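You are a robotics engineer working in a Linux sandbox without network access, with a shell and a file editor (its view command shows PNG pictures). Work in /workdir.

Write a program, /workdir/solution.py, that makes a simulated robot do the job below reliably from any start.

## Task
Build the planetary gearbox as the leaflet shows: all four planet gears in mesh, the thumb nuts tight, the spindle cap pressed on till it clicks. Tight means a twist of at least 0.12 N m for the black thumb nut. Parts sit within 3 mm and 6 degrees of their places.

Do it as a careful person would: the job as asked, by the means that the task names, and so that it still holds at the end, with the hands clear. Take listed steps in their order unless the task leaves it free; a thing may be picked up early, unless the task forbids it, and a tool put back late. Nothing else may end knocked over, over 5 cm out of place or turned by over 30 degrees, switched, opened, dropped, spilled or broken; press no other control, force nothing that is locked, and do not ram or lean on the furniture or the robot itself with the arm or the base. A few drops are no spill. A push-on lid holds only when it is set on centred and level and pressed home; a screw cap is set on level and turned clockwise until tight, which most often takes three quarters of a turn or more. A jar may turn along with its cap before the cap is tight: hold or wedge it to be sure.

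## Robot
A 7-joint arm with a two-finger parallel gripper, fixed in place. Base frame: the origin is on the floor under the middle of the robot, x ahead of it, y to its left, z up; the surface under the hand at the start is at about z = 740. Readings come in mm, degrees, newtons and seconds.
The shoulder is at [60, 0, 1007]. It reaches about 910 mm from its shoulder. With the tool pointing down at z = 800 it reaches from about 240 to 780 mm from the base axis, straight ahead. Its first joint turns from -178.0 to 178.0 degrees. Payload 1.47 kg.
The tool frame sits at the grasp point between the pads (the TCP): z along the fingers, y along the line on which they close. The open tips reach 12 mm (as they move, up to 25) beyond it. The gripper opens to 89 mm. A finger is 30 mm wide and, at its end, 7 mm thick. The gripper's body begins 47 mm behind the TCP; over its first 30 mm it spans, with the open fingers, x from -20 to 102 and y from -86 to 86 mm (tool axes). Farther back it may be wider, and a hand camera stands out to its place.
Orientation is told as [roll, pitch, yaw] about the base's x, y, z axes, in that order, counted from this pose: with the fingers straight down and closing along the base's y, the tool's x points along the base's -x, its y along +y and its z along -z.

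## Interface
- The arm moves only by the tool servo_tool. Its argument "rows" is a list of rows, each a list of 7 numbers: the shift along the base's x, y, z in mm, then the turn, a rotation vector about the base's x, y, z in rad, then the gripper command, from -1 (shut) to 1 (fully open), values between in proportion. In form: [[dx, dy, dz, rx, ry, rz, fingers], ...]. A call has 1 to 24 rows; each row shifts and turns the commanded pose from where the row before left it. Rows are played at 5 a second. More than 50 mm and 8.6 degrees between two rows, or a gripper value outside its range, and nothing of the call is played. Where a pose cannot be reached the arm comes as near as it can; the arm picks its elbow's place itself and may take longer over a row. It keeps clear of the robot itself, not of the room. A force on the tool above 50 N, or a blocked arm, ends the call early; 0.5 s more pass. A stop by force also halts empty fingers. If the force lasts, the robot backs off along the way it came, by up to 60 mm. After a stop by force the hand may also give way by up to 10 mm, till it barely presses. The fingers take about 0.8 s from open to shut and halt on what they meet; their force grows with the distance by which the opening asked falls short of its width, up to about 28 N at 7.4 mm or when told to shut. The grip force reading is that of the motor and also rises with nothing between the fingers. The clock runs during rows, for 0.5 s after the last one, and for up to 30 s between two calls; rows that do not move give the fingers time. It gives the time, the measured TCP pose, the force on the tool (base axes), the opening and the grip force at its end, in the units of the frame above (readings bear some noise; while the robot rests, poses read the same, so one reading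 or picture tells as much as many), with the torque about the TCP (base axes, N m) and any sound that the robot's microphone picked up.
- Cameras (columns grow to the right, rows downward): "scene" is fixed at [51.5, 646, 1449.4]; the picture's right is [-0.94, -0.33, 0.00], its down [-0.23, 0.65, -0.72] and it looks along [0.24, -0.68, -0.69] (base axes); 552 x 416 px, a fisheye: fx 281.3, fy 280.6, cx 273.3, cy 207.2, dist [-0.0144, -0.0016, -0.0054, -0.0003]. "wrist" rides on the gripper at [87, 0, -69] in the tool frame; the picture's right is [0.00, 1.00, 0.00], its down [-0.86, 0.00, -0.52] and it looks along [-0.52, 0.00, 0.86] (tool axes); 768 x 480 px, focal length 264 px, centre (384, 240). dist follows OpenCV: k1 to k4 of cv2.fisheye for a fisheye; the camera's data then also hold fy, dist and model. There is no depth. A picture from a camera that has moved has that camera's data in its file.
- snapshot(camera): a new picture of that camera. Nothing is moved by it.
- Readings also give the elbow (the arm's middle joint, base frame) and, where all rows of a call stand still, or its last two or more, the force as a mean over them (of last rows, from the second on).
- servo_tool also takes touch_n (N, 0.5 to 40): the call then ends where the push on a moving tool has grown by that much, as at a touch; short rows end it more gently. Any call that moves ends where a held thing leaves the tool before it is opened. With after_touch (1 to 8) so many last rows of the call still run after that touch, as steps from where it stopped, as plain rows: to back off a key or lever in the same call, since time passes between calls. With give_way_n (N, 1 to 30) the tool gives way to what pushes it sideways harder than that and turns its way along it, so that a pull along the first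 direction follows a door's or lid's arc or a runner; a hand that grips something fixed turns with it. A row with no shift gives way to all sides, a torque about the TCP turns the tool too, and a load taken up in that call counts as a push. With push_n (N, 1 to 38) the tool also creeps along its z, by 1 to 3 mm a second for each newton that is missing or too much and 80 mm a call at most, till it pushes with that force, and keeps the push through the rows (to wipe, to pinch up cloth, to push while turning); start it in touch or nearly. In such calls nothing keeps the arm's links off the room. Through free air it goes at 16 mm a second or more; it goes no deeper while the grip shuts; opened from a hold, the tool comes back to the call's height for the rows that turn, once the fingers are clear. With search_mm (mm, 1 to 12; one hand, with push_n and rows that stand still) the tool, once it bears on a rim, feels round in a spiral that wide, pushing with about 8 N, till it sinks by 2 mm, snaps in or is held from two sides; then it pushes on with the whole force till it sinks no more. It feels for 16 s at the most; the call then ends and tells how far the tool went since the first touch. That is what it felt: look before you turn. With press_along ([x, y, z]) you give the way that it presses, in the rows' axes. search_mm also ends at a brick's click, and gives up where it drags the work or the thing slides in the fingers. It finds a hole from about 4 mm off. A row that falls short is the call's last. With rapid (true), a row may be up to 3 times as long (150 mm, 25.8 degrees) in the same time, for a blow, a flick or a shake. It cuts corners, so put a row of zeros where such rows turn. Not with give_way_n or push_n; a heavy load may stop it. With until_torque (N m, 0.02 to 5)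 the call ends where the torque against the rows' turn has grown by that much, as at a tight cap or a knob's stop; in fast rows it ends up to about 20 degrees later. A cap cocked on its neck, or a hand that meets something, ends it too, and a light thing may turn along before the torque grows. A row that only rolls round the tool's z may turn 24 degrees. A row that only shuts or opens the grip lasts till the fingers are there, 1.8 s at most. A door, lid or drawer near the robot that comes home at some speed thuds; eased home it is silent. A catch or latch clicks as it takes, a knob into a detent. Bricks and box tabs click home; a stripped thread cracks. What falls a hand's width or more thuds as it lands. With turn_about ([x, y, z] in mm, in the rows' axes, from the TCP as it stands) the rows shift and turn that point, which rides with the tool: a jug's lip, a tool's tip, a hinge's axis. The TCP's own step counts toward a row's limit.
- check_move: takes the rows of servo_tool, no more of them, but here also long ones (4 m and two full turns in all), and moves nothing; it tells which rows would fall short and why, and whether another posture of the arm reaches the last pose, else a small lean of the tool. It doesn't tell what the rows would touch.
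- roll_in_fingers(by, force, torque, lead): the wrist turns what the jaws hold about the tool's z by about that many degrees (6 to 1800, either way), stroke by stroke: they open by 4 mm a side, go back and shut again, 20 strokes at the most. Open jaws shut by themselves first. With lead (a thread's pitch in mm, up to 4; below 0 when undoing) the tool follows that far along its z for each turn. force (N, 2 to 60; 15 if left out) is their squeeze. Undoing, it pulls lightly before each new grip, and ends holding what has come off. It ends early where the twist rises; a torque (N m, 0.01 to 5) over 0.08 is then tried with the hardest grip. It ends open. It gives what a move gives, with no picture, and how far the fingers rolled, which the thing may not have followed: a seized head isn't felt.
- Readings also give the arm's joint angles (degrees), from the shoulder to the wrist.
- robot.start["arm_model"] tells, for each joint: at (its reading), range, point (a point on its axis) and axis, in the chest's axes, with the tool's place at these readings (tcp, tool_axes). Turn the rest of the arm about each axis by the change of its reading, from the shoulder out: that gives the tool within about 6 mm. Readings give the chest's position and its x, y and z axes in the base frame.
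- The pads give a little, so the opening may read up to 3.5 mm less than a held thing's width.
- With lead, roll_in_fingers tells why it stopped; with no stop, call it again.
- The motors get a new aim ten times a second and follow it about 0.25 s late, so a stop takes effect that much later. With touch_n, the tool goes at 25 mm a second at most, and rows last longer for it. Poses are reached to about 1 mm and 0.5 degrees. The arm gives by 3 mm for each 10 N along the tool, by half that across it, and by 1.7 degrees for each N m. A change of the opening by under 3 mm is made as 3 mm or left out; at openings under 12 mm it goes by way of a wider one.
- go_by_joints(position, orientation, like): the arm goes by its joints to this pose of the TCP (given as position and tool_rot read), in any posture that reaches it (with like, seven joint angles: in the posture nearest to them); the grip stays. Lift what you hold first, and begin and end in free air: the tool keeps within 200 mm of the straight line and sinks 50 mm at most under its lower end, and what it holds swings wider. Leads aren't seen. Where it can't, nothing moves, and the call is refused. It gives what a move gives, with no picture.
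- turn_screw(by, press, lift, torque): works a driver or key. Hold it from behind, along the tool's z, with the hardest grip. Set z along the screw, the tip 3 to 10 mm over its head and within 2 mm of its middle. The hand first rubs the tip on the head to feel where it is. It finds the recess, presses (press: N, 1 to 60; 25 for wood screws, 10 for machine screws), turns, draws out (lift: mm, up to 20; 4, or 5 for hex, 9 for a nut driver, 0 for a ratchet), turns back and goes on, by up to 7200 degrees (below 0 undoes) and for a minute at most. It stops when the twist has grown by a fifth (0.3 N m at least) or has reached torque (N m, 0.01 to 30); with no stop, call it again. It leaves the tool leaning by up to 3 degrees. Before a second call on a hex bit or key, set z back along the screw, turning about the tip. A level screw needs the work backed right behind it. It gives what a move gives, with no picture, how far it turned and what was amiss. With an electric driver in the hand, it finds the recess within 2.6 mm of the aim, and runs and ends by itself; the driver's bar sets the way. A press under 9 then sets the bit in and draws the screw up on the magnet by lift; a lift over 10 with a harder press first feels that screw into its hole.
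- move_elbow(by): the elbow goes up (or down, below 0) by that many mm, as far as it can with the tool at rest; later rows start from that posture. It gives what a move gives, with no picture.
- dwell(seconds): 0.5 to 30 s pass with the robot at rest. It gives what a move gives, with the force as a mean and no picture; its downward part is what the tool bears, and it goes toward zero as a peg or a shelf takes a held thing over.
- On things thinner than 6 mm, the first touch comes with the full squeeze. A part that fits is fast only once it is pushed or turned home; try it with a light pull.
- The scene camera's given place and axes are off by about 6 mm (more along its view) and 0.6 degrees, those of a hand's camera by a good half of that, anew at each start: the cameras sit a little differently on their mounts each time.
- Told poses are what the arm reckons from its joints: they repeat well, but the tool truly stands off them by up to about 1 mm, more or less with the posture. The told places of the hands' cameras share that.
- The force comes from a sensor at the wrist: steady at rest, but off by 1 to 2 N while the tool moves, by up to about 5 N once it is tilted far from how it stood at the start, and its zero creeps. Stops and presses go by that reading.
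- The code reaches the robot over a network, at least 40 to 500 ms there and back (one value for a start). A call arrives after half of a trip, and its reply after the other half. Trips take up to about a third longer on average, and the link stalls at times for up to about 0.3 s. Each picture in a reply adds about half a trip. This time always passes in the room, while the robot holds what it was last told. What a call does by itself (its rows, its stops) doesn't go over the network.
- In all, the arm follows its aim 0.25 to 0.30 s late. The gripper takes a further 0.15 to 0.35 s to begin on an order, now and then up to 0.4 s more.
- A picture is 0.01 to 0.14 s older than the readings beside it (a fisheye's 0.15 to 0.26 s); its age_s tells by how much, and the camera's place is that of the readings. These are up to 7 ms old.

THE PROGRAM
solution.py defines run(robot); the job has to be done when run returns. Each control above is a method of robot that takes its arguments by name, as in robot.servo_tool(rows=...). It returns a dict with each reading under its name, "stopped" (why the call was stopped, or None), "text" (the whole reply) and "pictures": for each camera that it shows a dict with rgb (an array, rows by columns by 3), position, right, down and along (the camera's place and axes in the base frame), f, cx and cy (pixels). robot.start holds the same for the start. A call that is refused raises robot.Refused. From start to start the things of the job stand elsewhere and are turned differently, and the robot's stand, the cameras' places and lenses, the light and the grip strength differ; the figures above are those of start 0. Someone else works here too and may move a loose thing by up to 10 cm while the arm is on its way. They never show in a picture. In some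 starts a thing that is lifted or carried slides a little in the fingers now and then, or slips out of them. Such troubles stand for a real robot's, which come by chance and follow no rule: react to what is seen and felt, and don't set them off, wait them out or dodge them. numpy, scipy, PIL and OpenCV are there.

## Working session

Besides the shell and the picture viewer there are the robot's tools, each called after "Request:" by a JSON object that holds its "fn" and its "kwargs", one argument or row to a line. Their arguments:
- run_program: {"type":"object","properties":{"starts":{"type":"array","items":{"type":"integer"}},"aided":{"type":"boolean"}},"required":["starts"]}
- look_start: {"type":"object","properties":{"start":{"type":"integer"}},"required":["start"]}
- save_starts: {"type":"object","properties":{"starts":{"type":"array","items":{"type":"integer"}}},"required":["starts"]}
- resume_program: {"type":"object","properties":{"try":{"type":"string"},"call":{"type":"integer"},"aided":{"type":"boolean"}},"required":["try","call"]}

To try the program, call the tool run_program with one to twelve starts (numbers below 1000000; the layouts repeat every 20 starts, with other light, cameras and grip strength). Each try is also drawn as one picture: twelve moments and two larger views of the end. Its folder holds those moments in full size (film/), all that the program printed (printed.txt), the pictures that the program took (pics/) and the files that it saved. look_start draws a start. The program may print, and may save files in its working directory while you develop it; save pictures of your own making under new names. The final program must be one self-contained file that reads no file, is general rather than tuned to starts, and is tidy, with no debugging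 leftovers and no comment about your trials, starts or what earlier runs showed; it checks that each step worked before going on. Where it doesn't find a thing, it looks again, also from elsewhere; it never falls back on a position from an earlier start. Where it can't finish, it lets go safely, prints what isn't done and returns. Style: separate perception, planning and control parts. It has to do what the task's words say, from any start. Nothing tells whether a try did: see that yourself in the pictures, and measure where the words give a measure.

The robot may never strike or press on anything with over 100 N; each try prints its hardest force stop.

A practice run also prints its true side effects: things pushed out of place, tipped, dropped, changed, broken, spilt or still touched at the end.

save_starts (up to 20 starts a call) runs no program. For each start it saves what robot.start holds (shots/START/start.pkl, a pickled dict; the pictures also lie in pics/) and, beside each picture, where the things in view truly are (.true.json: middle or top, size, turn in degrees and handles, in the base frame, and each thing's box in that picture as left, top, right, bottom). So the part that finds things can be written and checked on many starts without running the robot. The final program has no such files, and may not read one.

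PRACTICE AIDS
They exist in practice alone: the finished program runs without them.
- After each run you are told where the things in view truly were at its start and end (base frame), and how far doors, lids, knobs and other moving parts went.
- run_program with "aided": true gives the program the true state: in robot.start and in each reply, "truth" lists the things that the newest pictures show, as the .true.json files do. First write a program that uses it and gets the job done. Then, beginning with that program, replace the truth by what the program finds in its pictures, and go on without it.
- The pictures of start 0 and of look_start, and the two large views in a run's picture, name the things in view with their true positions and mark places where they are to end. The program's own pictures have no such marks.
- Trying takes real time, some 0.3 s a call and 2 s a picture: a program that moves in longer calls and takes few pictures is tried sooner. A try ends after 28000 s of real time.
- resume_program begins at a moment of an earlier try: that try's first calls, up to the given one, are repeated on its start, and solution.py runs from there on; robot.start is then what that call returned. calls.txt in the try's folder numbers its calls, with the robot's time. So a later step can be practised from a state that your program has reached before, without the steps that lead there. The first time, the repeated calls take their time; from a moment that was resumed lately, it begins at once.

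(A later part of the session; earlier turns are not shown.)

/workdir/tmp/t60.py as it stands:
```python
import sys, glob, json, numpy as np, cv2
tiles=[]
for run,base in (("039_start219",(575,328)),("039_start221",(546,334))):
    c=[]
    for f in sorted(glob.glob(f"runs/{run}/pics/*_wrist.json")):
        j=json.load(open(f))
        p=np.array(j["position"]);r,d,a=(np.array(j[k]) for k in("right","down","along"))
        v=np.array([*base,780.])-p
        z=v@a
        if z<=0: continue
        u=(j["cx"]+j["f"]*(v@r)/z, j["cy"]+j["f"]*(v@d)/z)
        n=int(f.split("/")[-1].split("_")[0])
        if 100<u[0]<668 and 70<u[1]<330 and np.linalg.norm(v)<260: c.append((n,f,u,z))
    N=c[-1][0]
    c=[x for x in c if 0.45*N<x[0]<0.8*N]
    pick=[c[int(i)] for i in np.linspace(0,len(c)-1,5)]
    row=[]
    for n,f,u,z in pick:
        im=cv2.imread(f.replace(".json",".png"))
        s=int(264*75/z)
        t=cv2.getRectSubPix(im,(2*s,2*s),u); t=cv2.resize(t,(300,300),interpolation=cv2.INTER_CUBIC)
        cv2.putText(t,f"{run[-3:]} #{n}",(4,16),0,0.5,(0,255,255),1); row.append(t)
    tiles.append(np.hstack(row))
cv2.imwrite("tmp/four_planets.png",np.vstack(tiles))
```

View /workdir/tmp/four_planets.png

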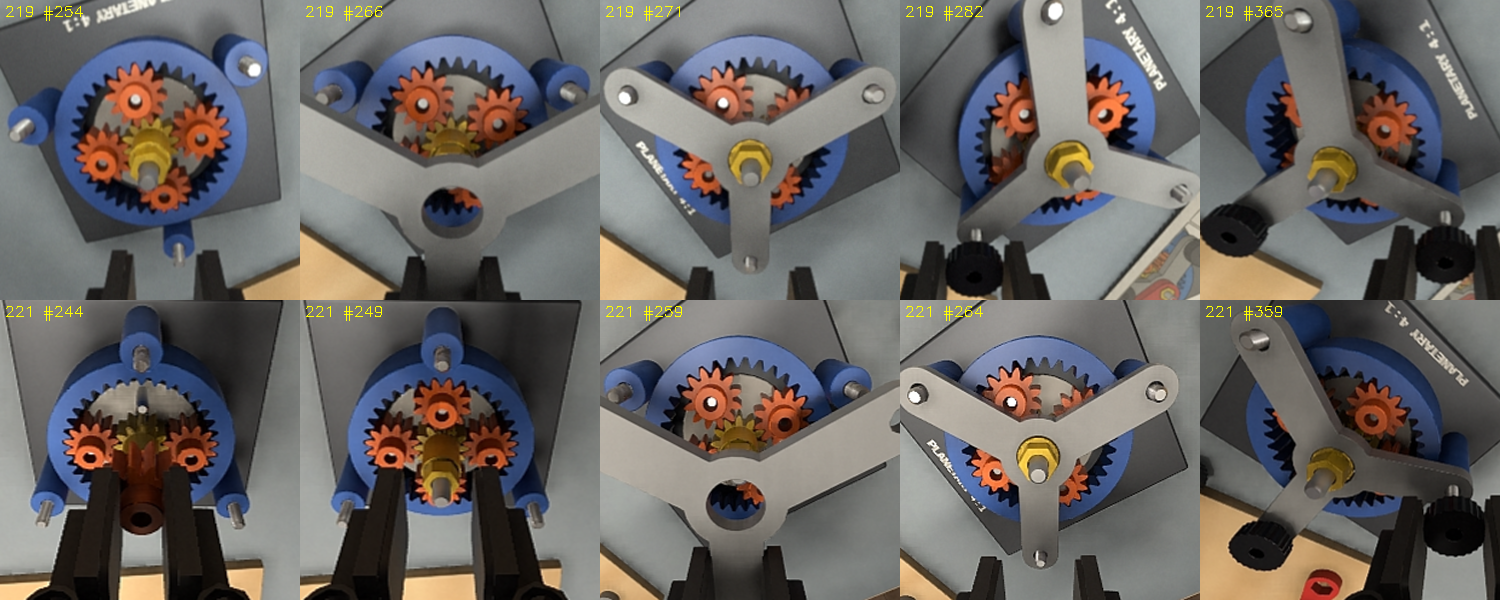

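```bash
cd /workdir; grep -n "#" solution.py | grep -v "=====" | cut -c1-170; grep -n "def .*\(tight\|screw\|twist\|nut\)" solution.py; grep -n "TIGHT\|0\.12" solution.py
```

```text
19:PEDESTAL = 7.0  # the bearing waits on a pedestal of this height
23:# Geometry
298:# The parts, each with its origin in the middle of its underside
334:    "hexagon": Shape([Prism(circle(8.35, count=6), 33.8, 42)], spacing=0.6),  # the top of the sun by itself
339:          "bearing": 0, "nut": 0, "cap": 0}  # the turn after which a part looks the same; 0 if it is round
369:# The hand, as boxes (low corner, high corner) in the tool's frame
417:# Perception: fitting the models to the edges in pictures
500:# The rounds of a fit: how far to seek edges and the narrowing tolerances, in pixels.
505:# Spreads of what is known beforehand: three shifts and three turns.
513:IN_HAND = (1, 0.3, 1.5, 0.7, 4, 3)  # along the tool's axes
578:# Perception: finding things by colour and outline
614:    clipped = (rgb.max(-1) > 247) & (rgb[..., 1] > 170)  # overexposed wood and white get their colours back
933:# Planning: reach, clearance, routes and grips
1028:        self.pedestals = []  # the bearing as it was first found, in place of the pedestal that it leaves behind
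1029:        self.strays = []  # lost things, where they were last known to be
1030:        self.failed = []  # tool poses that were not reached, or at which a part could not be taken
1031:        self.caution = 0.0  # how much higher than usual the hand travels
1201:# The width and the middle of each round section at which a part may be taken askew.
1206:# The tilt from which a part still falls back upright.
1417:# Control
1441:        self.pose = self.measured  # where the tool was last sent or seen, which is steadier than a reading
1443:        self.held, self.held_width = None, 0.0  # the part between the fingers, at its pose in the tool's frame
1444:        self.taken = Pose()  # that pose when the part was taken or last slid
1595:# The job: looking round
1601:    SURE, CLEAR, LIKELY, FAINT, ABSENT = 0.6, 0.55, 0.46, 0.38, 0.28  # supports of a fit
1603:    SIDES = ((0, 70), (-70, 110))  # where the camera stands on the first and the second visit to a spot
1604:    SLIDE = (1.3, 1.3, 2.2, 3.5, 3.5, 3.5)  # a held part that seems to have moved less than this has not slid
1755:            arm.rise(140)  # up here the part stands out from a plain background
1797:# The job: building
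1802:# Height of each seat over the table, and how far above its seat a part first meets what it goes onto.
1809:TIGHT = 0.12  # N m
1856:    SEATED = 2.0  # a part that stops less than this above its seat is home
1857:    STROKE = 145.0  # the wrist turns a nut from this angle to its negative
1865:        self.missing = []  # (kind, where it was lost)
2223:    except Exception as error:  # a Defeat, or anything unforeseen
1290:    def tightness(self, tool, openings, retreat, skip=None):
1465:    def twist(self):
2143:    def fasten_nut(self, seat):
2171:    def tighten(self, seat, width):
2189:    def twist_borne(self, seat, width):
2199:    def give_up_nut(self, pose, reason):
555:    known[:6, :6], known[6, 6] = information(spread, axes), 1 / 0.12 ** 2
633:        "blue": lambda: over(blue, 0.17, 0.12),
634:        "green": lambda: over(-red, 0.08, 0.12) * over(-blue, 0.22, 0.15),
636:        "orange": lambda: over(red, 0.5, 0.15) * over(-blue - 0.4 * red, 0, 0.12),
1809:TIGHT = 0.12  # N m
2165:            free = arm.roll(sweep, 23.5 if left > 1.3 else 12.1, sweep / 360 * PITCH, until_torque=TIGHT / 2)
2167:            if not free and left < 2 and self.twist_borne(seat, width) > 0.75 * TIGHT:
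2175:            self.arm.roll(2 * self.STROKE, 23.5, until_torque=1.5 * TIGHT)
2178:        return self.twist_borne(seat, width) >= TIGHT
```

```bash
cd /workdir; awk '/^class Builder/,0' solution.py | head -420
```

```text
class Builder:
    """Puts the parts on the base one after another."""

    ATTEMPTS = 8
    SEATED = 2.0  # a part that stops less than this above its seat is home
    STROKE = 145.0  # the wrist turns a nut from this angle to its negative

    def __init__(self, robot):
        self.bench, self.linkage = Bench(), Linkage(robot.start)
        self.arm = Arm(robot, self.linkage, self.bench)
        self.planner = Planner(self.linkage, self.bench)
        self.scout = Scout(self.arm, self.planner, self.bench)
        self.steps = list(STEPS)
        self.missing = []  # (kind, where it was lost)
        self.faults = []

    def build(self):
        self.persist(self.scout.survey)
        self.persist(self.scout.find_base)
        self.persist(self.take_stock)
        while self.steps:
            self.bench.failed, self.bench.caution = [], 0.0
            self.persist(lambda: self.install(self.steps[0]))
            self.steps.pop(0)

    def persist(self, step):
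        """Runs a step until it works."""
        for _ in range(self.ATTEMPTS):
            try:
                self.tidy_up()
                return step()
            except Setback as setback:
                reason = str(setback)
                print(f"Trying again: {reason}.")
        raise Defeat(reason)

    def take_stock(self):
        known = [thing.kind for thing in self.bench.loose]
        wanted = [kind for index, kind in enumerate(STEPS) if STEPS[:index].count(kind) >= known.count(kind)]
        self.scout.take_stock(wanted)

    def tidy_up(self):
        """Empties the hand and finds again the parts that were lost."""
        held = self.arm.held
        if self.arm.has_lost_hold:
            self.lose(held.at(self.arm.pose @ held.pose))
            self.arm.held = None
            self.arm.lift_clear()
        elif held:
            self.arm.lift_clear()
            self.set_down()
        while self.missing:
            self.bench.loose.append(self.scout.find(*self.missing[0]))
            self.missing.pop(0)
        self.bench.strays = []

    def install(self, kind):
        """Takes a part to its place, first setting it upright or handier where no grip serves both ends."""
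        if kind == "crank":
            self.scout.check_hexagon()
        for _ in range(4):
            part, grip, direct = self.choose(kind)
            self.take(part, grip)
            seat = self.seat_for_held() if direct else None
            if seat is not None:
                return self.put_on(seat)
            self.set_down()
            self.tidy_up()
        raise Setback(f"the {kind} could not be brought into a grip that fits it")

    def choose(self, kind):
        """(part, grip, whether that grip also seats it) for the easiest part of a kind."""
        parts = sorted((thing for thing in self.bench.loose if thing.kind == kind),
                       key=lambda thing: (thing.pose.tilt > 3, np.linalg.norm(thing.middle - self.bench.base.middle)))
        for part in parts:
            grip = self.planner.direct_grip(part, seats(self.bench, kind), ENTRY[kind] + 20)
            if grip:
                return part, grip, True
        for part in parts:
            grip = self.planner.restaging_grip(part)
            if grip:
                return part, grip, False
        self.lose(parts[0])
        raise Setback(f"the hand cannot get at the {kind}")

    def lose(self, part):
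        """Notes that a part has to be sought, and is to be kept clear of till it is found."""
        self.bench.loose = [thing for thing in self.bench.loose if thing is not part]
        self.bench.strays.append(part)
        self.missing.append((part.kind, part.middle))

    def take(self, part, grip):
        """Picks a part up, after a look from just above it."""
        arm, tool = self.arm, part.pose @ grip.pose
        arm.travel(self.linkage.within_reach(tool.shifted(-60 * tool.axis)), grip.opening)
        spread = STANDING if part.pose.tilt < 1 else LYING
        seen = self.scout.refit(arm.look(), part, spread, self.scout.neighbours(part.middle, part))
        if seen.support < 0.4:
            self.bench.failed.append(tool)
            self.lose(part)
            raise Setback(f"the {part.kind} is no longer where it was")
        tool = seen.pose @ grip.pose
        arm.follow([tool.shifted(-25 * tool.axis)], 20)
        arm.feel(tool, 5)
        if arm.measured.gap_to(tool)[0] > 3.5 or not arm.close_on(grip.width):
            self.bench.failed.append(tool)
            arm.open_to(max(grip.opening, arm.opening + 7))
            arm.follow([self.linkage.within_reach(arm.pose.shifted(-50 * tool.axis))], 20)
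            for thing in sorted(self.bench.loose, key=lambda thing: np.linalg.norm(thing.middle - part.middle))[:1]:
                self.lose(thing)
            raise Setback(f"the fingers did not get round the {part.kind}")
        self.bench.loose.remove(part)
        arm.taken = arm.pose.inverse() @ seen.pose
        arm.taken.p[1] -= (arm.taken @ grip.pose).p[1]
        arm.held = seen.at(arm.taken)
        arm.lift_clear()
        self.scout.check_held(arm.look())
        if not self.scout.sees_held:
            self.release(tool)
            raise Setback(f"the {part.kind} was not seen in the fingers as it was meant to be taken")

    def grip_on_held(self):
        return Grip(self.arm.held.pose.inverse(), self.arm.held_width, 0)

    def set_down(self):
        """Puts the held part on a free spot of a board."""
        arm, grip = self.arm, self.grip_on_held()
        part = arm.held.at(arm.pose @ arm.held.pose)
        pose = self.planner.resting(part, grip, self.planner.free_spots(part))[1]
        self.release((pose or self.planner.as_held(part, grip)) @ grip.pose)

    def release(self, tool):
        """Lowers the held part until it stands, with the tool at about this pose, and lets go of it."""
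        arm, part = self.arm, self.arm.held.at(tool @ self.arm.held.pose)
        arm.travel(tool.shifted((12 if self.scout.sees_held else 35) * UP))
        arm.feel(tool.shifted(-UP), 4, 3)
        arm.open_to(arm.held_width + Grip.SLACK)
        self.lose(part)
        arm.follow([self.linkage.within_reach(arm.pose.shifted(-30 * tool.axis + 5 * UP))], 15)

    def seat_for_held(self):
        """The seat that suits the part as it really sits in the fingers, or None."""
        kind, grip = self.arm.held.kind, self.grip_on_held()
        if not (self.scout.sees_held and fit_for_seating(kind, grip)):
            return None
        return self.planner.seating(grip, seats(self.bench, kind), ENTRY[kind] + 20, {})[1]

    def tool_for(self, pose):
        return pose @ self.arm.held.pose.inverse()

    def aim(self, seat):
        """Holds the part over its seat, measures both anew and gives the seat as it now is."""
        arm = self.arm
        for _ in range(3):
            tool = self.tool_for(seat)
            arm.travel(self.linkage.within_reach(tool.shifted(self.bench.headroom(tool, arm.opening, arm.held) * UP)))
            view = arm.look()
            firm = self.scout.check_held(view)
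            if not self.scout.check_built(view):
                self.scout.find_base_again()
            elif firm:
                return min(seats(self.bench, arm.held.kind), key=lambda pose: pose.gap_to(seat)[1])
            if self.seat_for_held() is None:
                break
            seat = min(seats(self.bench, arm.held.kind), key=lambda pose: pose.gap_to(seat)[1])
        raise Setback(f"the {arm.held.kind} could not be lined up with its place")

    def height_over(self, seat):
        return (self.arm.measured @ self.arm.held.pose).p[2] - seat.p[2]

    def lower(self, pose, start, force, stride=3.0):
        """Lowers the held part from `start` over a pose until it touches; tells how far over the pose it stopped."""
        tool = self.tool_for(pose)
        self.arm.follow([tool.shifted(start * UP)], 10, rest=2)
        self.arm.feel(tool.shifted(-4 * UP), force, stride)
        return self.height_over(pose)

    def work_in(self, seat, left, enough=SEATED):
        """Frees a part that has stopped short of its seat by setting it down again a little turned or aside."""
        while left > enough:
            stuck = left
            for nudge in [np.zeros(6), *nudges(self.arm.held.kind, left)]:
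                left = self.lower(seat.nudged(nudge), left + 1.5, 8 if nudge.any() else 13, 2.0)
                if left < max(stuck - 2, enough):
                    seat = seat.nudged(nudge)
                    break
            else:
                break
        return left

    def rub_on(self, seat):
        """Lowers the crank and slides it over the sun's hexagon in a spiral, pushing lightly, until it drops on."""
        arm, started = self.arm, ENTRY["crank"] - 3
        for angle in (0, 5, -5):
            left = self.lower(seat.turned(turn(UP, angle)), ENTRY["crank"] + 3, 4, 1.2)
            middle = arm.pose.shifted(-1.5 * UP)
            for offsets in SPIRAL.reshape(-1, 4, 3) if left > started else ():
                arm.follow([middle.shifted(offset) for offset in offsets], rest=0)
                if self.height_over(seat) < left - 1.3:
                    arm.feel(Pose([*arm.measured.p[:2], self.tool_for(seat).p[2] - 4], arm.pose.R), 6, 2.0)
                    left = self.height_over(seat)
                    break
            if left <= started:
                break
        return left

    def insert(self, seat):
        """Lowers the held part onto its seat, and gives that seat."""
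        kind = self.arm.held.kind
        for attempt in range(3):
            seat = self.aim(seat)
            left = self.rub_on(seat) if kind == "crank" else self.lower(seat, ENTRY[kind] + 4, 6)
            if attempt or left < ENTRY[kind] - 2:
                left = self.work_in(seat, left)
            if left < self.SEATED:
                return seat
            self.arm.lift_clear()
        raise Setback(f"the {kind} did not go down onto its seat")

    def put_on(self, seat):
        """Fits the held part.  A nut is checked by its twist and the cap by its click, all others by a look."""
        kind = self.arm.held.kind
        if kind in ("nut", "cap"):
            self.let_go(Thing(kind, self.fasten_nut(seat) if kind == "nut" else self.press_cap(seat)))
        else:
            seat = self.insert(seat)
            self.let_go(Thing(kind, self.set_crank(seat) if kind == "crank" else seat))
            self.confirm()

    def set_crank(self, seat):
        """Turns the seated crank to where the leaflet shows it."""
        arm, shown = self.arm, Pose.level(seat.p, self.bench.base.pose.yaw)
        for _ in range(3):
            crank = self.scout.refit(arm.look(), arm.held.at(arm.measured @ arm.held.pose), SEATED, self.bench.built)
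            if crank.support < 0.37 or crank.pose.tilt > 6:
                arm.lift_clear()
                self.scout.check_held(arm.look())
                raise Setback("the crank tipped in the fingers")
            angle = wrap(shown.yaw - crank.pose.yaw)
            if abs(angle) < 1.5:
                break
            arc = [arm.pose.turned(turn(UP, angle * share), seat.p) for share in np.linspace(0.2, 1, 5)]
            arm.follow(arc, touch_n=8)
        return shown

    def press_cap(self, seat):
        """Sets the cap on the spindle and presses it with the shut fingertips until it clicks."""
        arm, started = self.arm, ENTRY["cap"] - 1.5
        arm.clicked = False
        for _ in range(2):
            seat = self.aim(seat)
            if self.work_in(seat, self.lower(seat, ENTRY["cap"] + 4, 6), started) <= started:
                break
            arm.lift_clear()
        else:
            raise Setback("the cap did not go onto the spindle")
        top = seat([0, 0, arm.held.shape.height])
        tool = self.linkage.posed(top + tip_depth(0) * UP, arm.side)
        arm.open_to(arm.opening + 7)
        arm.follow([tool.shifted(16 * UP)], 10)
        arm.open_to(0)
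        for force in (15, 25, 35):
            arm.feel(tool.shifted(-(3 + 0.3 * force) * UP), force, 2.0)
            arm.follow([tool.shifted(12 * UP)], 10)
            if arm.clicked:
                return seat
        self.lose(Thing("cap", seat))
        raise Setback("the cap did not click")

    def let_go(self, part):
        arm = self.arm
        arm.open_to(arm.held_width + 7)
        self.bench.built.append(part)
        arm.rise(max(self.bench.headroom(arm.pose, arm.opening), TABLE_Z + 125 - arm.pose.p[2]))

    def confirm(self):
        """Checks that the part fitted last has stayed in its place."""
        view = self.arm.look()
        self.scout.check_built(view)
        part = self.bench.built.pop()
        seen = self.scout.refit(view, part, SEATED, self.bench.built)
        if seen.support < 0.4 or not in_place(seen, part):
            seen = self.scout.inspect(part.kind, part.middle)
        if seen is None:
            self.lose(part)
            raise Setback(f"the {part.kind} has left its place")
        if not in_place(seen, part):
            self.bench.loose.append(seen)
            raise Setback(f"the {part.kind} does not sit in its place")
        self.bench.built.append(part)

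    def fasten_nut(self, seat):
        """Sets the held nut on its stud and starts it, then runs it down and tightens it."""
        arm = self.arm
        seat = self.aim(min(seats(self.bench, "nut"),
                            key=lambda pose: abs(self.linkage.attitude(self.tool_for(pose))[1] - self.STROKE + 8)))
        if not -2.4 < self.lower(seat, ENTRY["nut"] + 4, 5, 2.0) - ENTRY["nut"] < 2:
            raise Setback("the nut did not land on its stud")
        start, side = arm.pose.shifted(-1.2 * UP), arm.side
        arm.follow([start.turned(turn(UP, -angle), seat.p).shifted(-angle / 360 * PITCH * UP)
                    for angle in np.arange(0, side + self.STROKE, 8)], until_torque=0.1)
        width = arm.held_width
        if not self.run_down(seat, width, THREAD_LENGTH - (side - arm.side) / 360 * PITCH):
            self.give_up_nut(seat, "the nut did not take the thread")
        if not self.tighten(seat, width):
            self.faults.append("a thumb nut is not tight")
        return seat

    def run_down(self, seat, width, left):
        """Turns a nut that stands `left` over its seat, stroke by stroke; tells whether it came to bear on it."""
        arm, sweep = self.arm, 2 * self.STROKE
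        for _ in range(12):
            self.regrip(seat.shifted(max(left, 0) * UP), width)
            free = arm.roll(sweep, 23.5 if left > 1.3 else 12.1, sweep / 360 * PITCH, until_torque=TIGHT / 2)
            left -= (self.STROKE - arm.side) / 360 * PITCH
            if not free and left < 2 and self.twist_borne(seat, width) > 0.75 * TIGHT:
                return True
        return False

    def tighten(self, seat, width):
        """Tightens a seated nut by quick strokes, in which sliding pads pass on most; tells whether it is tight."""
        for _ in range(3):
            self.regrip(seat, width)
            self.arm.roll(2 * self.STROKE, 23.5, until_torque=1.5 * TIGHT)
            if "torque grew" in self.arm.stop:
                return True
        return self.twist_borne(seat, width) >= TIGHT

    def regrip(self, pose, width):
        """Lets go of the nut at this pose, turns the wrist back and grips it again."""
        arm = self.arm
        arm.open_to(width + 9)
        arm.roll(arm.side - self.STROKE, 23.5)
        arm.follow([self.linkage.posed(pose([0, 0, 8 + tip_depth(width)]), self.STROKE)])
        if not arm.close_on(width):
            self.give_up_nut(pose, "the nut came off its stud")

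    def twist_borne(self, seat, width):
        """Turns the seated nut on in small steps, till the fingers slide on it; gives the greatest twist."""
        arm, twists = self.arm, []
        self.regrip(seat, width)
        for _ in range(16):
            arm.roll(5, 2.5)
            twists.append(arm.twist)
        arm.open_to(width + 9)
        return max(twists) - arm.twist

    def give_up_nut(self, pose, reason):
        self.arm.open_to(2 * SHAPES["nut"].radius + 9)
        self.arm.rise(40)
        self.lose(Thing("nut", pose))
        raise Setback(reason)

    def withdraw(self):
        """Sets down what the hand still holds and raises it well clear."""
        try:
            if self.arm.held and not self.arm.has_lost_hold:
                self.arm.lift_clear()
                self.set_down()
            self.arm.held = None
            self.arm.lift_clear()
            self.arm.rise(130)
        except Setback as setback:
            print(f"The arm could not withdraw: {setback}.")


def run(robot):
    builder = Builder(robot)
    try:
        builder.build()
        print(f"All parts are fitted, but {'; '.join(builder.faults)}." if builder.faults else "The gearbox is built.")
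    except Exception as error:  # a Defeat, or anything unforeseen
        print(f"Stopped: {error}. Not fitted: {', '.join(builder.steps)}.")
    builder.withdraw()
```

Request:
{"fn": "run_program", "kwargs": {
  "starts": [223,224,225,226,228,229,230,247,251,255,259,267],
  "aided": false
}}

```text
start 223: the program ran to its end; ended at 1059 s after 517 calls; force stops 0; side effects: none; picture: runs/040_start223/film.png
truly, at the start (base frame, mm): gearbox base middle [460.0, 386.0, 778.0], turned -52.0 degrees; thrust bearing middle [272.0, 435.0, 759.0], turned -45.0 degrees; planet carrier middle [350.0, 476.0, 761.0], turned 168.0 degrees; ring gear middle [206.0, 687.0, 768.0], turned 57.0 degrees; sun gear middle [204.0, 523.0, 770.0], turned 82.0 degrees; planet gear middle [117.0, 551.0, 760.0], turned 67.0 degrees; planet gear middle [155.0, 496.0, 757.0], turned -118.0 degrees; planet gear middle [441.0, 212.0, 757.0], turned -137.0 degrees; planet gear middle [666.0, 63.0, 756.0], turned 85.0 degrees; top bracket middle [688.0, 201.0, 753.0], turned -45.0 degrees; gearbox crank middle [615.0, 331.0, 765.0], turned -77.0 degrees; black thumb nut middle [532.0, 309.0, 751.0], turned -139.0 degrees; black thumb nut middle [570.0, 219.0, 756.0], turned -45.0 degrees; black thumb nut middle [577.0, 127.0, 756.0], turned -45.0 degrees; spindle cap middle [612.0, 157.0, 756.0], turned 152.0 degrees; cover board middle [615.0, 205.0, 744.0], turned -45.0 degrees
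truly, at the end (base frame, mm): gearbox base middle [461.0, 386.0, 778.0], turned -52.0 degrees; planet carrier middle [462.0, 386.0, 769.0], turned 130.0 degrees; ring gear middle [454.0, 390.0, 769.0], turned 68.0 degrees; planet gear middle [446.0, 405.0, 774.0], turned 81.0 degrees; planet gear middle [477.0, 368.0, 774.0], turned -98.0 degrees; planet gear middle [443.0, 371.0, 774.0], turned -130.0 degrees; planet gear middle [480.0, 402.0, 774.0], turned 112.0 degrees; top bracket middle [472.0, 395.0, 793.0], turned -52.0 degrees; gearbox crank middle [470.0, 376.0, 813.0], turned -51.0 degrees; black thumb nut middle [469.0, 333.0, 803.0], turned 65.0 degrees; black thumb nut middle [504.0, 419.0, 803.0], turned -114.0 degrees; black thumb nut middle [411.0, 406.0, 803.0], turned -69.0 degrees; spindle cap middle [461.0, 386.0, 813.0], turned -104.0 degrees; gearbox leaflet middle [654.0, 530.0, 873.0], turned -49.0 degrees; cover board middle [615.0, 205.0, 744.0], turned -45.0 degrees; gear board middle [262.0, 559.0, 750.0], turned -45.0 degrees
The gearbox is built.

start 224: the program ran to its end; ended at 868 s after 509 calls; force stops 0; side effects: none; picture: runs/040_start224/film.png
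truly, at the start (base frame, mm): gearbox base middle [483.0, 216.0, 778.0], turned -63.0 degrees; thrust bearing middle [333.0, 279.0, 759.0], turned -47.0 degrees; planet carrier middle [398.0, 327.0, 761.0], turned 57.0 degrees; ring gear middle [294.0, 512.0, 768.0], turned 135.0 degrees; sun gear middle [262.0, 322.0, 770.0], turned -29.0 degrees; planet gear middle [175.0, 450.0, 756.0], turned -57.0 degrees; planet gear middle [245.0, 372.0, 760.0], turned -47.0 degrees; planet gear middle [744.0, -32.0, 760.0], turned -55.0 degrees; planet gear middle [554.0, 115.0, 760.0], turned -67.0 degrees; top bracket middle [746.0, 72.0, 753.0], turned -41.0 degrees; gearbox crank middle [674.0, 167.0, 765.0], turned -77.0 degrees; black thumb nut middle [600.0, 166.0, 756.0], turned -103.0 degrees; black thumb nut middle [626.0, 81.0, 756.0], turned -41.0 degrees; black thumb nut middle [640.0, -10.0, 756.0], turned -41.0 degrees; spindle cap middle [687.0, -50.0, 756.0], turned -41.0 degrees; cover board middle [672.0, 71.0, 744.0], turned -41.0 degrees
truly, at the end (base frame, mm): gearbox base middle [484.0, 215.0, 778.0], turned -63.0 degrees; planet carrier middle [484.0, 215.0, 769.0], turned 27.0 degrees; ring gear middle [483.0, 207.0, 769.0], turned 177.0 degrees; planet gear middle [495.0, 194.0, 774.0], turned -169.0 degrees; planet gear middle [473.0, 236.0, 774.0], turned -18.0 degrees; planet gear middle [463.0, 204.0, 774.0], turned -18.0 degrees; planet gear middle [505.0, 226.0, 774.0], turned -49.0 degrees; top bracket middle [496.0, 221.0, 793.0], turned -63.0 degrees; gearbox crank middle [489.0, 204.0, 813.0], turned -63.0 degrees; black thumb nut middle [532.0, 240.0, 803.0], turned -157.0 degrees; black thumb nut middle [439.0, 245.0, 803.0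], turned -83.0 degrees; black thumb nut middle [481.0, 161.0, 803.0], turned -79.0 degrees; spindle cap middle [484.0, 215.0, 813.0], turned -89.0 degrees; cover board middle [672.0, 71.0, 744.0], turned -41.0 degrees; gear board middle [325.0, 403.0, 750.0], turned -47.0 degrees; gearbox leaflet middle [687.0, 467.0, 873.0], turned -56.0 degrees
The gearbox is built.

start 225: the program ran to its end; ended at 1076 s after 506 calls; force stops 0; side effects: none; picture: runs/040_start225/film.png
truly, at the start (base frame, mm): gearbox base middle [403.0, 269.0, 778.0], turned -15.0 degrees; thrust bearing middle [221.0, 314.0, 759.0], turned -40.0 degrees; planet carrier middle [286.0, 367.0, 761.0], turned 157.0 degrees; ring gear middle [140.0, 526.0, 768.0], turned -74.0 degrees; sun gear middle [172.0, 357.0, 770.0], turned -40.0 degrees; planet gear middle [75.0, 436.0, 760.0], turned -40.0 degrees; planet gear middle [123.0, 396.0, 760.0], turned -40.0 degrees; planet gear middle [579.0, 64.0, 760.0], turned -66.0 degrees; planet gear middle [642.0, 29.0, 760.0], turned -103.0 degrees; top bracket middle [667.0, 108.0, 753.0], turned -34.0 degrees; gearbox crank middle [591.0, 167.0, 765.0], turned -75.0 degrees; black thumb nut middle [459.0, 61.0, 756.0], turned 12.0 degrees; black thumb nut middle [515.0, 26.0, 756.0], turned -52.0 degrees; black thumb nut middle [571.0, 15.0, 756.0], turned -34.0 degrees; spindle cap middle [623.0, -20.0, 756.0], turned -34.0 degrees; gear board middle [199.0, 436.0, 750.0], turned -40.0 degrees
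truly, at the end (base frame, mm): gearbox base middle [404.0, 268.0, 778.0], turned -15.0 degrees; planet carrier middle [404.0, 268.0, 769.0], turned 74.0 degrees; ring gear middle [410.0, 262.0, 769.0], turned -135.0 degrees; planet gear middle [397.0, 245.0, 774.0], turned -60.0 degrees; planet gear middle [410.0, 291.0, 774.0], turned -61.0 degrees; planet gear middle [427.0, 262.0, 774.0], turned -89.0 degrees; planet gear middle [381.0, 274.0, 774.0], turned -120.0 degrees; top bracket middle [407.0, 281.0, 793.0], turned -15.0 degrees; gearbox crank middle [416.0, 265.0, 813.0], turned -15.0 degrees; black thumb nut middle [418.0, 320.0, 803.0], turned 2.0 degrees; black thumb nut middle [352.0, 254.0, 803.0], turned -60.0 degrees; black thumb nut middle [442.0, 229.0, 803.0], turned -68.0 degrees; spindle cap middle [404.0, 268.0, 813.0], turned -31.0 degrees; gearbox leaflet middle [616.0, 456.0, 873.0], turned -39.0 degrees; cover board middle [594.0, 99.0, 744.0], turned -34.0 degrees; gear board middle [199.0, 436.0, 750.0], turned -40.0 degrees
The gearbox is built.

start 226: the program ran to its end; ended at 912 s after 506 calls; force stops 0; side effects: none; picture: runs/040_start226/film.png
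truly, at the start (base frame, mm): gearbox base middle [504.0, 303.0, 778.0], turned -79.0 degrees; thrust bearing middle [338.0, 359.0, 759.0], turned -41.0 degrees; planet carrier middle [434.0, 459.0, 761.0], turned -157.0 degrees; ring gear middle [320.0, 570.0, 768.0], turned -53.0 degrees; sun gear middle [291.0, 404.0, 770.0], turned -41.0 degrees; planet gear middle [195.0, 484.0, 760.0], turned -41.0 degrees; planet gear middle [235.0, 433.0, 760.0], turned 130.0 degrees; planet gear middle [564.0, 87.0, 751.0], turned 104.0 degrees; planet gear middle [631.0, 115.0, 760.0], turned 140.0 degrees; top bracket middle [768.0, 137.0, 753.0], turned -43.0 degrees; gearbox crank middle [700.0, 255.0, 765.0], turned -133.0 degrees; black thumb nut middle [587.0, 160.0, 756.0], turned -85.0 degrees; black thumb nut middle [718.0, 74.0, 756.0], turned 37.0 degrees; black thumb nut middle [660.0, 60.0, 756.0], turned -43.0 degrees; spindle cap middle [705.0, 18.0, 756.0], turned -43.0 degrees
truly, at the end (base frame, mm): gearbox base middle [504.0, 303.0, 778.0], turned -79.0 degrees; planet carrier middle [504.0, 303.0, 769.0], turned -167.0 degrees; ring gear middle [512.0, 304.0, 769.0], turned -79.0 degrees; planet gear middle [510.0, 279.0, 774.0], turned -8.0 degrees; planet gear middle [481.0, 297.0, 774.0], turned 84.0 degrees; planet gear middle [528.0, 308.0, 774.0], turned 113.0 degrees; planet gear middle [499.0, 326.0, 774.0], turned -127.0 degrees; top bracket middle [496.0, 313.0, 793.0], turned 41.0 degrees; gearbox crank middle [507.0, 290.0, 813.0], turned -79.0 degrees; black thumb nut middle [557.0, 313.0, 803.0], turned -125.0 degrees; black thumb nut middle [486.0, 252.0, 803.0], turned -6.0 degrees; black thumb nut middle [469.0, 344.0, 803.0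], turned -71.0 degrees; spindle cap middle [504.0, 303.0, 813.0], turned 45.0 degrees; gearbox leaflet middle [766.0, 460.0, 873.0], turned -36.0 degrees; cover board middle [695.0, 139.0, 744.0], turned -43.0 degrees; gear board middle [319.0, 482.0, 750.0], turned -41.0 degrees
Trying again: the fingers did not get round the carrier.
Trying again: the bracket could not be lined up with its place.
The gearbox is built.

start 228: the program ran to its end; ended at 990 s after 511 calls; force stops 0; side effects: none; picture: runs/040_start228/film.png
truly, at the start (base frame, mm): gearbox base middle [441.0, -41.0, 778.0], turned 85.0 degrees; thrust bearing middle [328.0, 111.0, 759.0], turned -94.0 degrees; planet carrier middle [464.0, 171.0, 761.0], turned 76.0 degrees; ring gear middle [444.0, 319.0, 768.0], turned -21.0 degrees; sun gear middle [335.0, 176.0, 770.0], turned -94.0 degrees; planet gear middle [343.0, 300.0, 760.0], turned -94.0 degrees; planet gear middle [338.0, 239.0, 760.0], turned -94.0 degrees; planet gear middle [386.0, -155.0, 757.0], turned 167.0 degrees; planet gear middle [336.0, -176.0, 760.0], turned -86.0 degrees; top bracket middle [478.0, -345.0, 753.0], turned -90.0 degrees; gearbox crank middle [513.0, -230.0, 765.0], turned 46.0 degrees; black thumb nut middle [436.0, -166.0, 756.0], turned -128.0 degrees; black thumb nut middle [307.0, -223.0, 752.0], turned 90.0 degrees; black thumb nut middle [388.0, -342.0, 756.0], turned 163.0 degrees; spindle cap middle [348.0, -380.0, 756.0], turned -90.0 degrees; gear board middle [415.0, 199.0, 750.0], turned -94.0 degrees
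truly, at the end (base frame, mm): gearbox base middle [441.0, -42.0, 778.0], turned 85.0 degrees; planet carrier middle [441.0, -42.0, 769.0], turned 86.0 degrees; ring gear middle [446.0, -36.0, 769.0], turned -36.0 degrees; planet gear middle [440.0, -66.0, 774.0], turned 127.0 degrees; planet gear middle [417.0, -40.0, 774.0], turned -143.0 degrees; planet gear middle [465.0, -44.0, 774.0], turned -172.0 degrees; planet gear middle [443.0, -18.0, 774.0], turned 7.0 degrees; top bracket middle [450.0, -31.0, 793.0], turned -36.0 degrees; gearbox crank middle [443.0, -29.0, 813.0], turned 84.0 degrees; black thumb nut middle [387.0, -37.0, 803.0], turned -167.0 degrees; black thumb nut middle [473.0, 2.0, 803.0], turned -155.0 degrees; black thumb nut middle [464.0, -91.0, 803.0], turned 141.0 degrees; spindle cap middle [441.0, -42.0, 813.0], turned -115.0 degrees; gearbox leaflet middle [705.0, -107.0, 873.0], turned -94.0 degrees; gear board middle [415.0, 199.0, 750.0], turned -94.0 degrees; cover board middle [430.0, -290.0, 744.0], turned -90.0 degrees
The gearbox is built.

start 229: the program ran to its end; ended at 866 s after 494 calls; force stops 0; side effects: none; picture: runs/040_start229/film.png
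truly, at the start (base frame, mm): gearbox base middle [324.0, -365.0, 778.0], turned -54.0 degrees; thrust bearing middle [323.0, -164.0, 759.0], turned -139.0 degrees; planet carrier middle [388.0, -193.0, 761.0], turned -145.0 degrees; ring gear middle [550.0, -148.0, 768.0], turned -58.0 degrees; sun gear middle [374.0, -123.0, 770.0], turned -139.0 degrees; planet gear middle [500.0, -18.0, 757.0], turned -108.0 degrees; planet gear middle [406.0, -41.0, 757.0], turned -155.0 degrees; planet gear middle [197.0, -466.0, 760.0], turned -46.0 degrees; planet gear middle [76.0, -435.0, 760.0], turned -136.0 degrees; top bracket middle [100.0, -593.0, 753.0], turned -136.0 degrees; gearbox crank middle [175.0, -528.0, 765.0], turned 33.0 degrees; black thumb nut middle [117.0, -409.0, 756.0], turned 42.0 degrees; black thumb nut middle [-3.0, -576.0, 756.0], turned -114.0 degrees; black thumb nut middle [29.0, -479.0, 756.0], turned -136.0 degrees; gear board middle [447.0, -163.0, 750.0], turned -139.0 degrees; gearbox leaflet middle [514.0, -503.0, 873.0], turned -122.0 degrees
truly, at the end (base frame, mm): gearbox base middle [323.0, -366.0, 778.0], turned -53.0 degrees; planet carrier middle [323.0, -366.0, 769.0], turned -144.0 degrees; ring gear middle [330.0, -361.0, 769.0], turned -53.0 degrees; planet gear middle [343.0, -352.0, 774.0], turned -99.0 degrees; planet gear middle [337.0, -385.0, 774.0], turned 143.0 degrees; planet gear middle [309.0, -346.0, 774.0], turned -37.0 degrees; planet gear middle [304.0, -380.0, 774.0], turned -156.0 degrees; top bracket middle [334.0, -358.0, 793.0], turned -53.0 degrees; gearbox crank middle [331.0, -376.0, 813.0], turned -54.0 degrees; black thumb nut middle [366.0, -334.0, 803.0], turned 21.0 degrees; black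 thumb nut middle [329.0, -419.0, 803.0], turned -131.0 degrees; black thumb nut middle [273.0, -344.0, 803.0], turned -161.0 degrees; spindle cap middle [323.0, -366.0, 813.0], turned -105.0 degrees; gearbox leaflet middle [514.0, -503.0, 873.0], turned -122.0 degrees; gear board middle [448.0, -163.0, 750.0], turned -139.0 degrees; cover board middle [106.0, -519.0, 744.0], turned -136.0 degrees
Trying again: the planet is no longer where it was.
The gearbox is built.

start 230: the program ran to its end; ended at 900 s after 521 calls; force stops 0; side effects: none; picture: runs/040_start230/film.png
truly, at the start (base frame, mm): gearbox base middle [549.0, 305.0, 778.0], turned -38.0 degrees; thrust bearing middle [327.0, 384.0, 759.0], turned -48.0 degrees; planet carrier middle [448.0, 448.0, 760.0], turned -65.0 degrees; ring gear middle [293.0, 629.0, 768.0], turned 102.0 degrees; sun gear middle [331.0, 306.0, 761.0], turned 80.0 degrees; planet gear middle [193.0, 504.0, 760.0], turned -4.0 degrees; planet gear middle [213.0, 557.0, 760.0], turned 58.0 degrees; planet gear middle [612.0, 134.0, 760.0], turned -175.0 degrees; planet gear middle [558.0, 62.0, 752.0], turned -52.0 degrees; top bracket middle [759.0, 130.0, 753.0], turned -45.0 degrees; gearbox crank middle [652.0, 200.0, 765.0], turned -111.0 degrees; black thumb nut middle [580.0, 189.0, 756.0], turned -147.0 degrees; black thumb nut middle [709.0, -33.0, 749.0], turned -156.0 degrees; black thumb nut middle [648.0, 57.0, 756.0], turned -45.0 degrees; spindle cap middle [719.0, 35.0, 756.0], turned -49.0 degrees; cover board middle [686.0, 134.0, 744.0], turned -45.0 degrees
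truly, at the end (base frame, mm): gearbox base middle [549.0, 305.0, 778.0], turned -37.0 degrees; planet carrier middle [549.0, 305.0, 769.0], turned -128.0 degrees; ring gear middle [541.0, 305.0, 769.0], turned 83.0 degrees; planet gear middle [564.0, 324.0, 774.0], turned -22.0 degrees; planet gear middle [530.0, 319.0, 774.0], turned -50.0 degrees; planet gear middle [568.0, 290.0, 774.0], turned 127.0 degrees; planet gear middle [535.0, 286.0, 774.0], turned 158.0 degrees; top bracket middle [558.0, 315.0, 793.0], turned -37.0 degrees; gearbox crank middle [560.0, 297.0, 813.0], turned -37.0 degrees; black thumb nut middle [582.0, 348.0, 803.0], turned 177.0 degrees; black thumb nut middle [570.0, 255.0, 803.0], turned 163.0 degrees; black thumb nut middle [496.0, 311.0, 803.0], turned -72.0 degrees; spindle cap middle [549.0, 305.0, 813.0], turned -69.0 degrees; gearbox leaflet middle [755.0, 441.0, 873.0], turned -42.0 degrees; cover board middle [686.0, 135.0, 744.0], turned -45.0 degrees; gear board middle [323.0, 508.0, 750.0], turned -48.0 degrees
Trying again: the bearing slipped out of the fingers.
The gearbox is built.

start 247: the program ran to its end; ended at 968 s after 548 calls; force stops 0; side effects: none; picture: runs/040_start247/film.png
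truly, at the start (base frame, mm): gearbox base middle [406.0, -99.0, 778.0], turned 84.0 degrees; thrust bearing middle [342.0, 50.0, 759.0], turned -86.0 degrees; planet carrier middle [483.0, 24.0, 760.0], turned 76.0 degrees; ring gear middle [519.0, 262.0, 766.0], turned -162.0 degrees; sun gear middle [320.0, 104.0, 770.0], turned -67.0 degrees; planet gear middle [347.0, 280.0, 757.0], turned 82.0 degrees; planet gear middle [313.0, 159.0, 760.0], turned -116.0 degrees; planet gear middle [298.0, -224.0, 752.0], turned 96.0 degrees; planet gear middle [355.0, -276.0, 760.0], turned 151.0 degrees; top bracket middle [489.0, -381.0, 753.0], turned -90.0 degrees; gearbox crank middle [485.0, -257.0, 765.0], turned 121.0 degrees; black thumb nut middle [414.0, -209.0, 756.0], turned -127.0 degrees; black thumb nut middle [362.0, -365.0, 756.0], turned 85.0 degrees; gear board middle [415.0, 151.0, 750.0], turned -86.0 degrees; gearbox leaflet middle [710.0, -83.0, 873.0], turned -87.0 degrees
truly, at the end (base frame, mm): gearbox base middle [405.0, -100.0, 778.0], turned 84.0 degrees; planet carrier middle [406.0, -100.0, 769.0], turned -3.0 degrees; ring gear middle [409.0, -108.0, 769.0], turned -156.0 degrees; planet gear middle [382.0, -99.0, 774.0], turned 35.0 degrees; planet gear middle [404.0, -124.0, 774.0], turned -115.0 degrees; planet gear middle [430.0, -102.0, 774.0], turned -175.0 degrees; top bracket middle [414.0, -89.0, 793.0], turned -36.0 degrees; gearbox crank middle [407.0, -88.0, 813.0], turned 84.0 degrees; black thumb nut middle [352.0, -95.0, 803.0], turned -175.0 degrees; black thumb nut middle [437.0, -57.0, 803.0], turned -101.0 degrees; black thumb nut middle [427.0, -150.0, 803.0], turned 50.0 degrees; spindle cap middle [405.0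, -100.0, 813.0], turned -50.0 degrees; cover board middle [440.0, -327.0, 744.0], turned -90.0 degrees; gearbox leaflet middle [710.0, -83.0, 873.0], turned -87.0 degrees; gear board middle [415.0, 151.0, 750.0], turned -86.0 degrees
Trying again: the planet could not be lined up with its place.
The gearbox is built.

start 251: the program ran to its end; ended at 909 s after 508 calls; force stops 0; side effects: none; picture: runs/040_start251/film.png
truly, at the start (base frame, mm): gearbox base middle [509.0, 338.0, 778.0], turned 137.0 degrees; thrust bearing middle [326.0, 356.0, 759.0], turned -50.0 degrees; planet carrier middle [364.0, 438.0, 761.0], turned 134.0 degrees; ring gear middle [323.0, 550.0, 768.0], turned -50.0 degrees; sun gear middle [285.0, 407.0, 770.0], turned -50.0 degrees; planet gear middle [190.0, 541.0, 757.0], turned 55.0 degrees; planet gear middle [240.0, 432.0, 760.0], turned 92.0 degrees; planet gear middle [546.0, 182.0, 757.0], turned 29.0 degrees; planet gear middle [588.0, 69.0, 756.0], turned 92.0 degrees; top bracket middle [764.0, 132.0, 753.0], turned -45.0 degrees; gearbox crank middle [683.0, 237.0, 765.0], turned -45.0 degrees; black thumb nut middle [630.0, 29.0, 749.0], turned 25.0 degrees; black thumb nut middle [646.0, 151.0, 756.0], turned -45.0 degrees; black thumb nut middle [741.0, 30.0, 756.0], turned 156.0 degrees; spindle cap middle [702.0, 59.0, 756.0], turned -153.0 degrees; cover board middle [691.0, 137.0, 744.0], turned -45.0 degrees
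truly, at the end (base frame, mm): gearbox base middle [510.0, 337.0, 778.0], turned 137.0 degrees; planet carrier middle [510.0, 338.0, 769.0], turned 46.0 degrees; ring gear middle [519.0, 336.0, 769.0], turned -103.0 degrees; planet gear middle [494.0, 320.0, 774.0], turned 33.0 degrees; planet gear middle [527.0, 321.0, 774.0], turned 3.0 degrees; planet gear middle [527.0, 355.0, 774.0], turned 63.0 degrees; planet gear middle [493.0, 354.0, 774.0], turned 62.0 degrees; top bracket middle [507.0, 351.0, 793.0], turned 17.0 degrees; gearbox crank middle [501.0, 346.0, 813.0], turned 137.0 degrees; black thumb nut middle [494.0, 389.0, 803.0], turned 56.0 degrees; black thumb nut middle [473.0, 298.0, 803.0], turned -88.0 degrees; black thumb nut middle [563.0, 325.0, 803.0], turned -125.0 degrees; spindle cap middle [510.0, 337.0, 813.0], turned 167.0 degrees; gearbox leaflet middle [680.0, 494.0, 873.0], turned -50.0 degrees; gear board middle [325.0, 480.0, 750.0], turned -50.0 degrees; cover board middle [691.0, 137.0, 744.0], turned -45.0 degrees
Trying again: the nut slipped out of the fingers.
Trying again: the nut slipped out of the fingers.
The gearbox is built.

start 255: the program ran to its end; ended at 995 s after 519 calls; force stops 0; side effects: none; picture: runs/040_start255/film.png
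truly, at the start (base frame, mm): gearbox base middle [369.0, 257.0, 778.0], turned -2.0 degrees; thrust bearing middle [235.0, 337.0, 759.0], turned -44.0 degrees; planet carrier middle [279.0, 446.0, 761.0], turned 166.0 degrees; ring gear middle [123.0, 547.0, 768.0], turned 53.0 degrees; sun gear middle [71.0, 378.0, 752.0], turned -24.0 degrees; planet gear middle [176.0, 333.0, 756.0], turned 136.0 degrees; planet gear middle [232.0, 508.0, 760.0], turned -112.0 degrees; planet gear middle [434.0, 74.0, 756.0], turned 62.0 degrees; planet gear middle [568.0, -61.0, 756.0], turned -132.0 degrees; top bracket middle [653.0, 95.0, 753.0], turned -45.0 degrees; gearbox crank middle [585.0, 201.0, 765.0], turned 141.0 degrees; black thumb nut middle [650.0, -18.0, 751.0], turned 40.0 degrees; black thumb nut middle [535.0, 113.0, 756.0], turned -45.0 degrees; black thumb nut middle [542.0, 43.0, 756.0], turned -27.0 degrees; spindle cap middle [585.0, -23.0, 756.0], turned -45.0 degrees; gear board middle [223.0, 460.0, 750.0], turned -44.0 degrees
truly, at the end (base frame, mm): gearbox base middle [370.0, 257.0, 778.0], turned -2.0 degrees; planet carrier middle [370.0, 257.0, 769.0], turned 179.0 degrees; ring gear middle [370.0, 265.0, 769.0], turned -2.0 degrees; planet gear middle [370.0, 233.0, 774.0], turned 164.0 degrees; planet gear middle [371.0, 281.0, 774.0], turned -108.0 degrees; planet gear middle [346.0, 257.0, 774.0], turned 43.0 degrees; planet gear middle [394.0, 256.0, 774.0], turned -138.0 degrees; top bracket middle [370.0, 270.0, 793.0], turned -2.0 degrees; gearbox crank middle [383.0, 257.0, 813.0], turned -2.0 degrees; black thumb nut middle [416.0, 228.0, 803.0], turned 63.0 degrees; black thumb nut middle [372.0, 311.0, 803.0], turned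 -86.0 degrees; black thumb nut middle [322.0, 231.0, 803.0], turned -42.0 degrees; spindle cap middle [370.0, 257.0, 813.0], turned -32.0 degrees; gearbox leaflet middle [623.0, 408.0, 873.0], turned -44.0 degrees; gear board middle [223.0, 460.0, 750.0], turned -44.0 degrees; cover board middle [580.0, 99.0, 744.0], turned -45.0 degrees
The gearbox is built.

start 259: the program ran to its end; ended at 888 s after 516 calls; force stops 0; side effects: none; picture: runs/040_start259/film.png
truly, at the start (base frame, mm): gearbox base middle [575.0, 328.0, 778.0], turned -153.0 degrees; thrust bearing middle [368.0, 342.0, 759.0], turned -47.0 degrees; planet carrier middle [373.0, 451.0, 761.0], turned 60.0 degrees; ring gear middle [326.0, 596.0, 768.0], turned -65.0 degrees; sun gear middle [322.0, 361.0, 770.0], turned -24.0 degrees; planet gear middle [239.0, 481.0, 760.0], turned -47.0 degrees; planet gear middle [245.0, 401.0, 753.0], turned 126.0 degrees; planet gear middle [579.0, 103.0, 760.0], turned 35.0 degrees; planet gear middle [636.0, 87.0, 760.0], turned 82.0 degrees; top bracket middle [794.0, 95.0, 753.0], turned -45.0 degrees; gearbox crank middle [757.0, 200.0, 765.0], turned 173.0 degrees; black thumb nut middle [794.0, -18.0, 750.0], turned 30.0 degrees; black thumb nut middle [757.0, 24.0, 756.0], turned 142.0 degrees; black thumb nut middle [701.0, 38.0, 756.0], turned -29.0 degrees; spindle cap middle [718.0, -3.0, 756.0], turned -77.0 degrees; cover board middle [721.0, 99.0, 744.0], turned -45.0 degrees
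truly, at the end (base frame, mm): gearbox base middle [575.0, 328.0, 778.0], turned -154.0 degrees; planet carrier middle [575.0, 328.0, 769.0], turned 26.0 degrees; ring gear middle [579.0, 320.0, 769.0], turned -153.0 degrees; planet gear middle [586.0, 307.0, 774.0], turned -138.0 degrees; planet gear middle [596.0, 339.0, 774.0], turned 42.0 degrees; planet gear middle [564.0, 350.0, 774.0], turned 162.0 degrees; top bracket middle [583.0, 340.0, 793.0], turned -34.0 degrees; gearbox crank middle [563.0, 322.0, 813.0], turned -154.0 degrees; black thumb nut middle [521.0, 331.0, 803.0], turned 58.0 degrees; black thumb nut middle [605.0, 373.0, 803.0], turned 112.0 degrees; black thumb nut middle [599.0, 280.0, 803.0], turned -70.0 degrees; spindle cap middle [575.0, 328.0, 813.0], turned -49.0 degrees; gearbox leaflet middle [803.0, 422.0, 873.0], turned -37.0 degrees; gear board middle [362.0, 466.0, 750.0], turned -47.0 degrees; cover board middle [721.0, 99.0, 744.0], turned -45.0 degrees
The gearbox is built.

start 267: the program ran to its end; ended at 987 s after 506 calls; force stops 0; side effects: none; picture: runs/040_start267/film.png
truly, at the start (base frame, mm): gearbox base middle [406.0, -99.0, 778.0], turned 84.0 degrees; thrust bearing middle [342.0, 50.0, 759.0], turned -86.0 degrees; planet carrier middle [483.0, 24.0, 760.0], turned 76.0 degrees; ring gear middle [519.0, 262.0, 766.0], turned -162.0 degrees; sun gear middle [320.0, 104.0, 770.0], turned -67.0 degrees; planet gear middle [347.0, 280.0, 757.0], turned 82.0 degrees; planet gear middle [313.0, 159.0, 760.0], turned -116.0 degrees; planet gear middle [298.0, -224.0, 752.0], turned 96.0 degrees; planet gear middle [355.0, -276.0, 760.0], turned 151.0 degrees; top bracket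 middle [489.0, -381.0, 753.0], turned -90.0 degrees; gearbox crank middle [485.0, -257.0, 765.0], turned 121.0 degrees; black thumb nut middle [414.0, -209.0, 756.0], turned -127.0 degrees; black thumb nut middle [323.0, -420.0, 751.0], turned -41.0 degrees; black thumb nut middle [362.0, -365.0, 756.0], turned 85.0 degrees; spindle cap middle [391.0, -422.0, 756.0], turned -27.0 degrees; gear board middle [415.0, 151.0, 750.0], turned -86.0 degrees
truly, at the end (base frame, mm): gearbox base middle [406.0, -102.0, 778.0], turned 84.0 degrees; planet carrier middle [406.0, -102.0, 769.0], turned -5.0 degrees; ring gear middle [409.0, -110.0, 769.0], turned -156.0 degrees; planet gear middle [382.0, -99.0, 774.0], turned 40.0 degrees; planet gear middle [404.0, -125.0, 774.0], turned 130.0 degrees; planet gear middle [430.0, -104.0, 774.0], turned -172.0 degrees; top bracket middle [414.0, -91.0, 793.0], turned -36.0 degrees; gearbox crank middle [408.0, -88.0, 813.0], turned 84.0 degrees; black thumb nut middle [352.0, -96.0, 803.0], turned 179.0 degrees; black thumb nut middle [437.0, -58.0, 803.0], turned -101.0 degrees; black thumb nut middle [428.0, -151.0, 803.0], turned 42.0 degrees; spindle cap middle [406.0, -102.0, 813.0], turned -54.0 degrees; cover board middle [440.0, -327.0, 744.0], turned -90.0 degrees; gearbox leaflet middle [710.0, -83.0, 873.0], turned -87.0 degrees; gear board middle [415.0, 151.0, 750.0], turned -86.0 degrees
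The gearbox is built.
```

```bash
cd /workdir; sed -e 's/(("039_start219",(575,328)),("039_start221",(546,334)))/(("040_start247",(405,-100)),("040_start259",(575,328)),("040_start267",(406,-101)))/' -e 's/four_planets/four_planets2/' -e 's/0.45\*N<x\[0\]<0.8\*N/0.44*N<x[0]<0.56*N/' tmp/t60.py > tmp/t61.py; python tmp/t61.py; cmp solution.py runs/040_start267/solution.py && cmp solution.py runs/039_start211/solution.py && echo "final file = tested file"; cat runs/039_*/printed.txt runs/040_*/printed.txt | sort | uniq -c; grep -l slipped runs/039_*/printed.txt runs/040_*/printed.txt
```

```text
final file = tested file
     24 The gearbox is built.
      1 Trying again: the bearing slipped out of the fingers.
      1 Trying again: the bracket could not be lined up with its place.
      1 Trying again: the cap slipped out of the fingers.
      1 Trying again: the carrier is no longer where it was.
      1 Trying again: the fingers did not get round the cap.
      1 Trying again: the fingers did not get round the carrier.
      1 Trying again: the fingers did not get round the nut.
      4 Trying again: the nut slipped out of the fingers.
      1 Trying again: the planet could not be lined up with its place.
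      1 Trying again: the planet is no longer where it was.
      1 Trying again: the ring was not seen in the fingers as it was meant to be taken.
      1 Trying again: the sun slipped out of the fingers.
runs/039_start215/printed.txt
runs/039_start222/printed.txt
runs/040_start230/printed.txt
runs/040_start251/printed.txt
```

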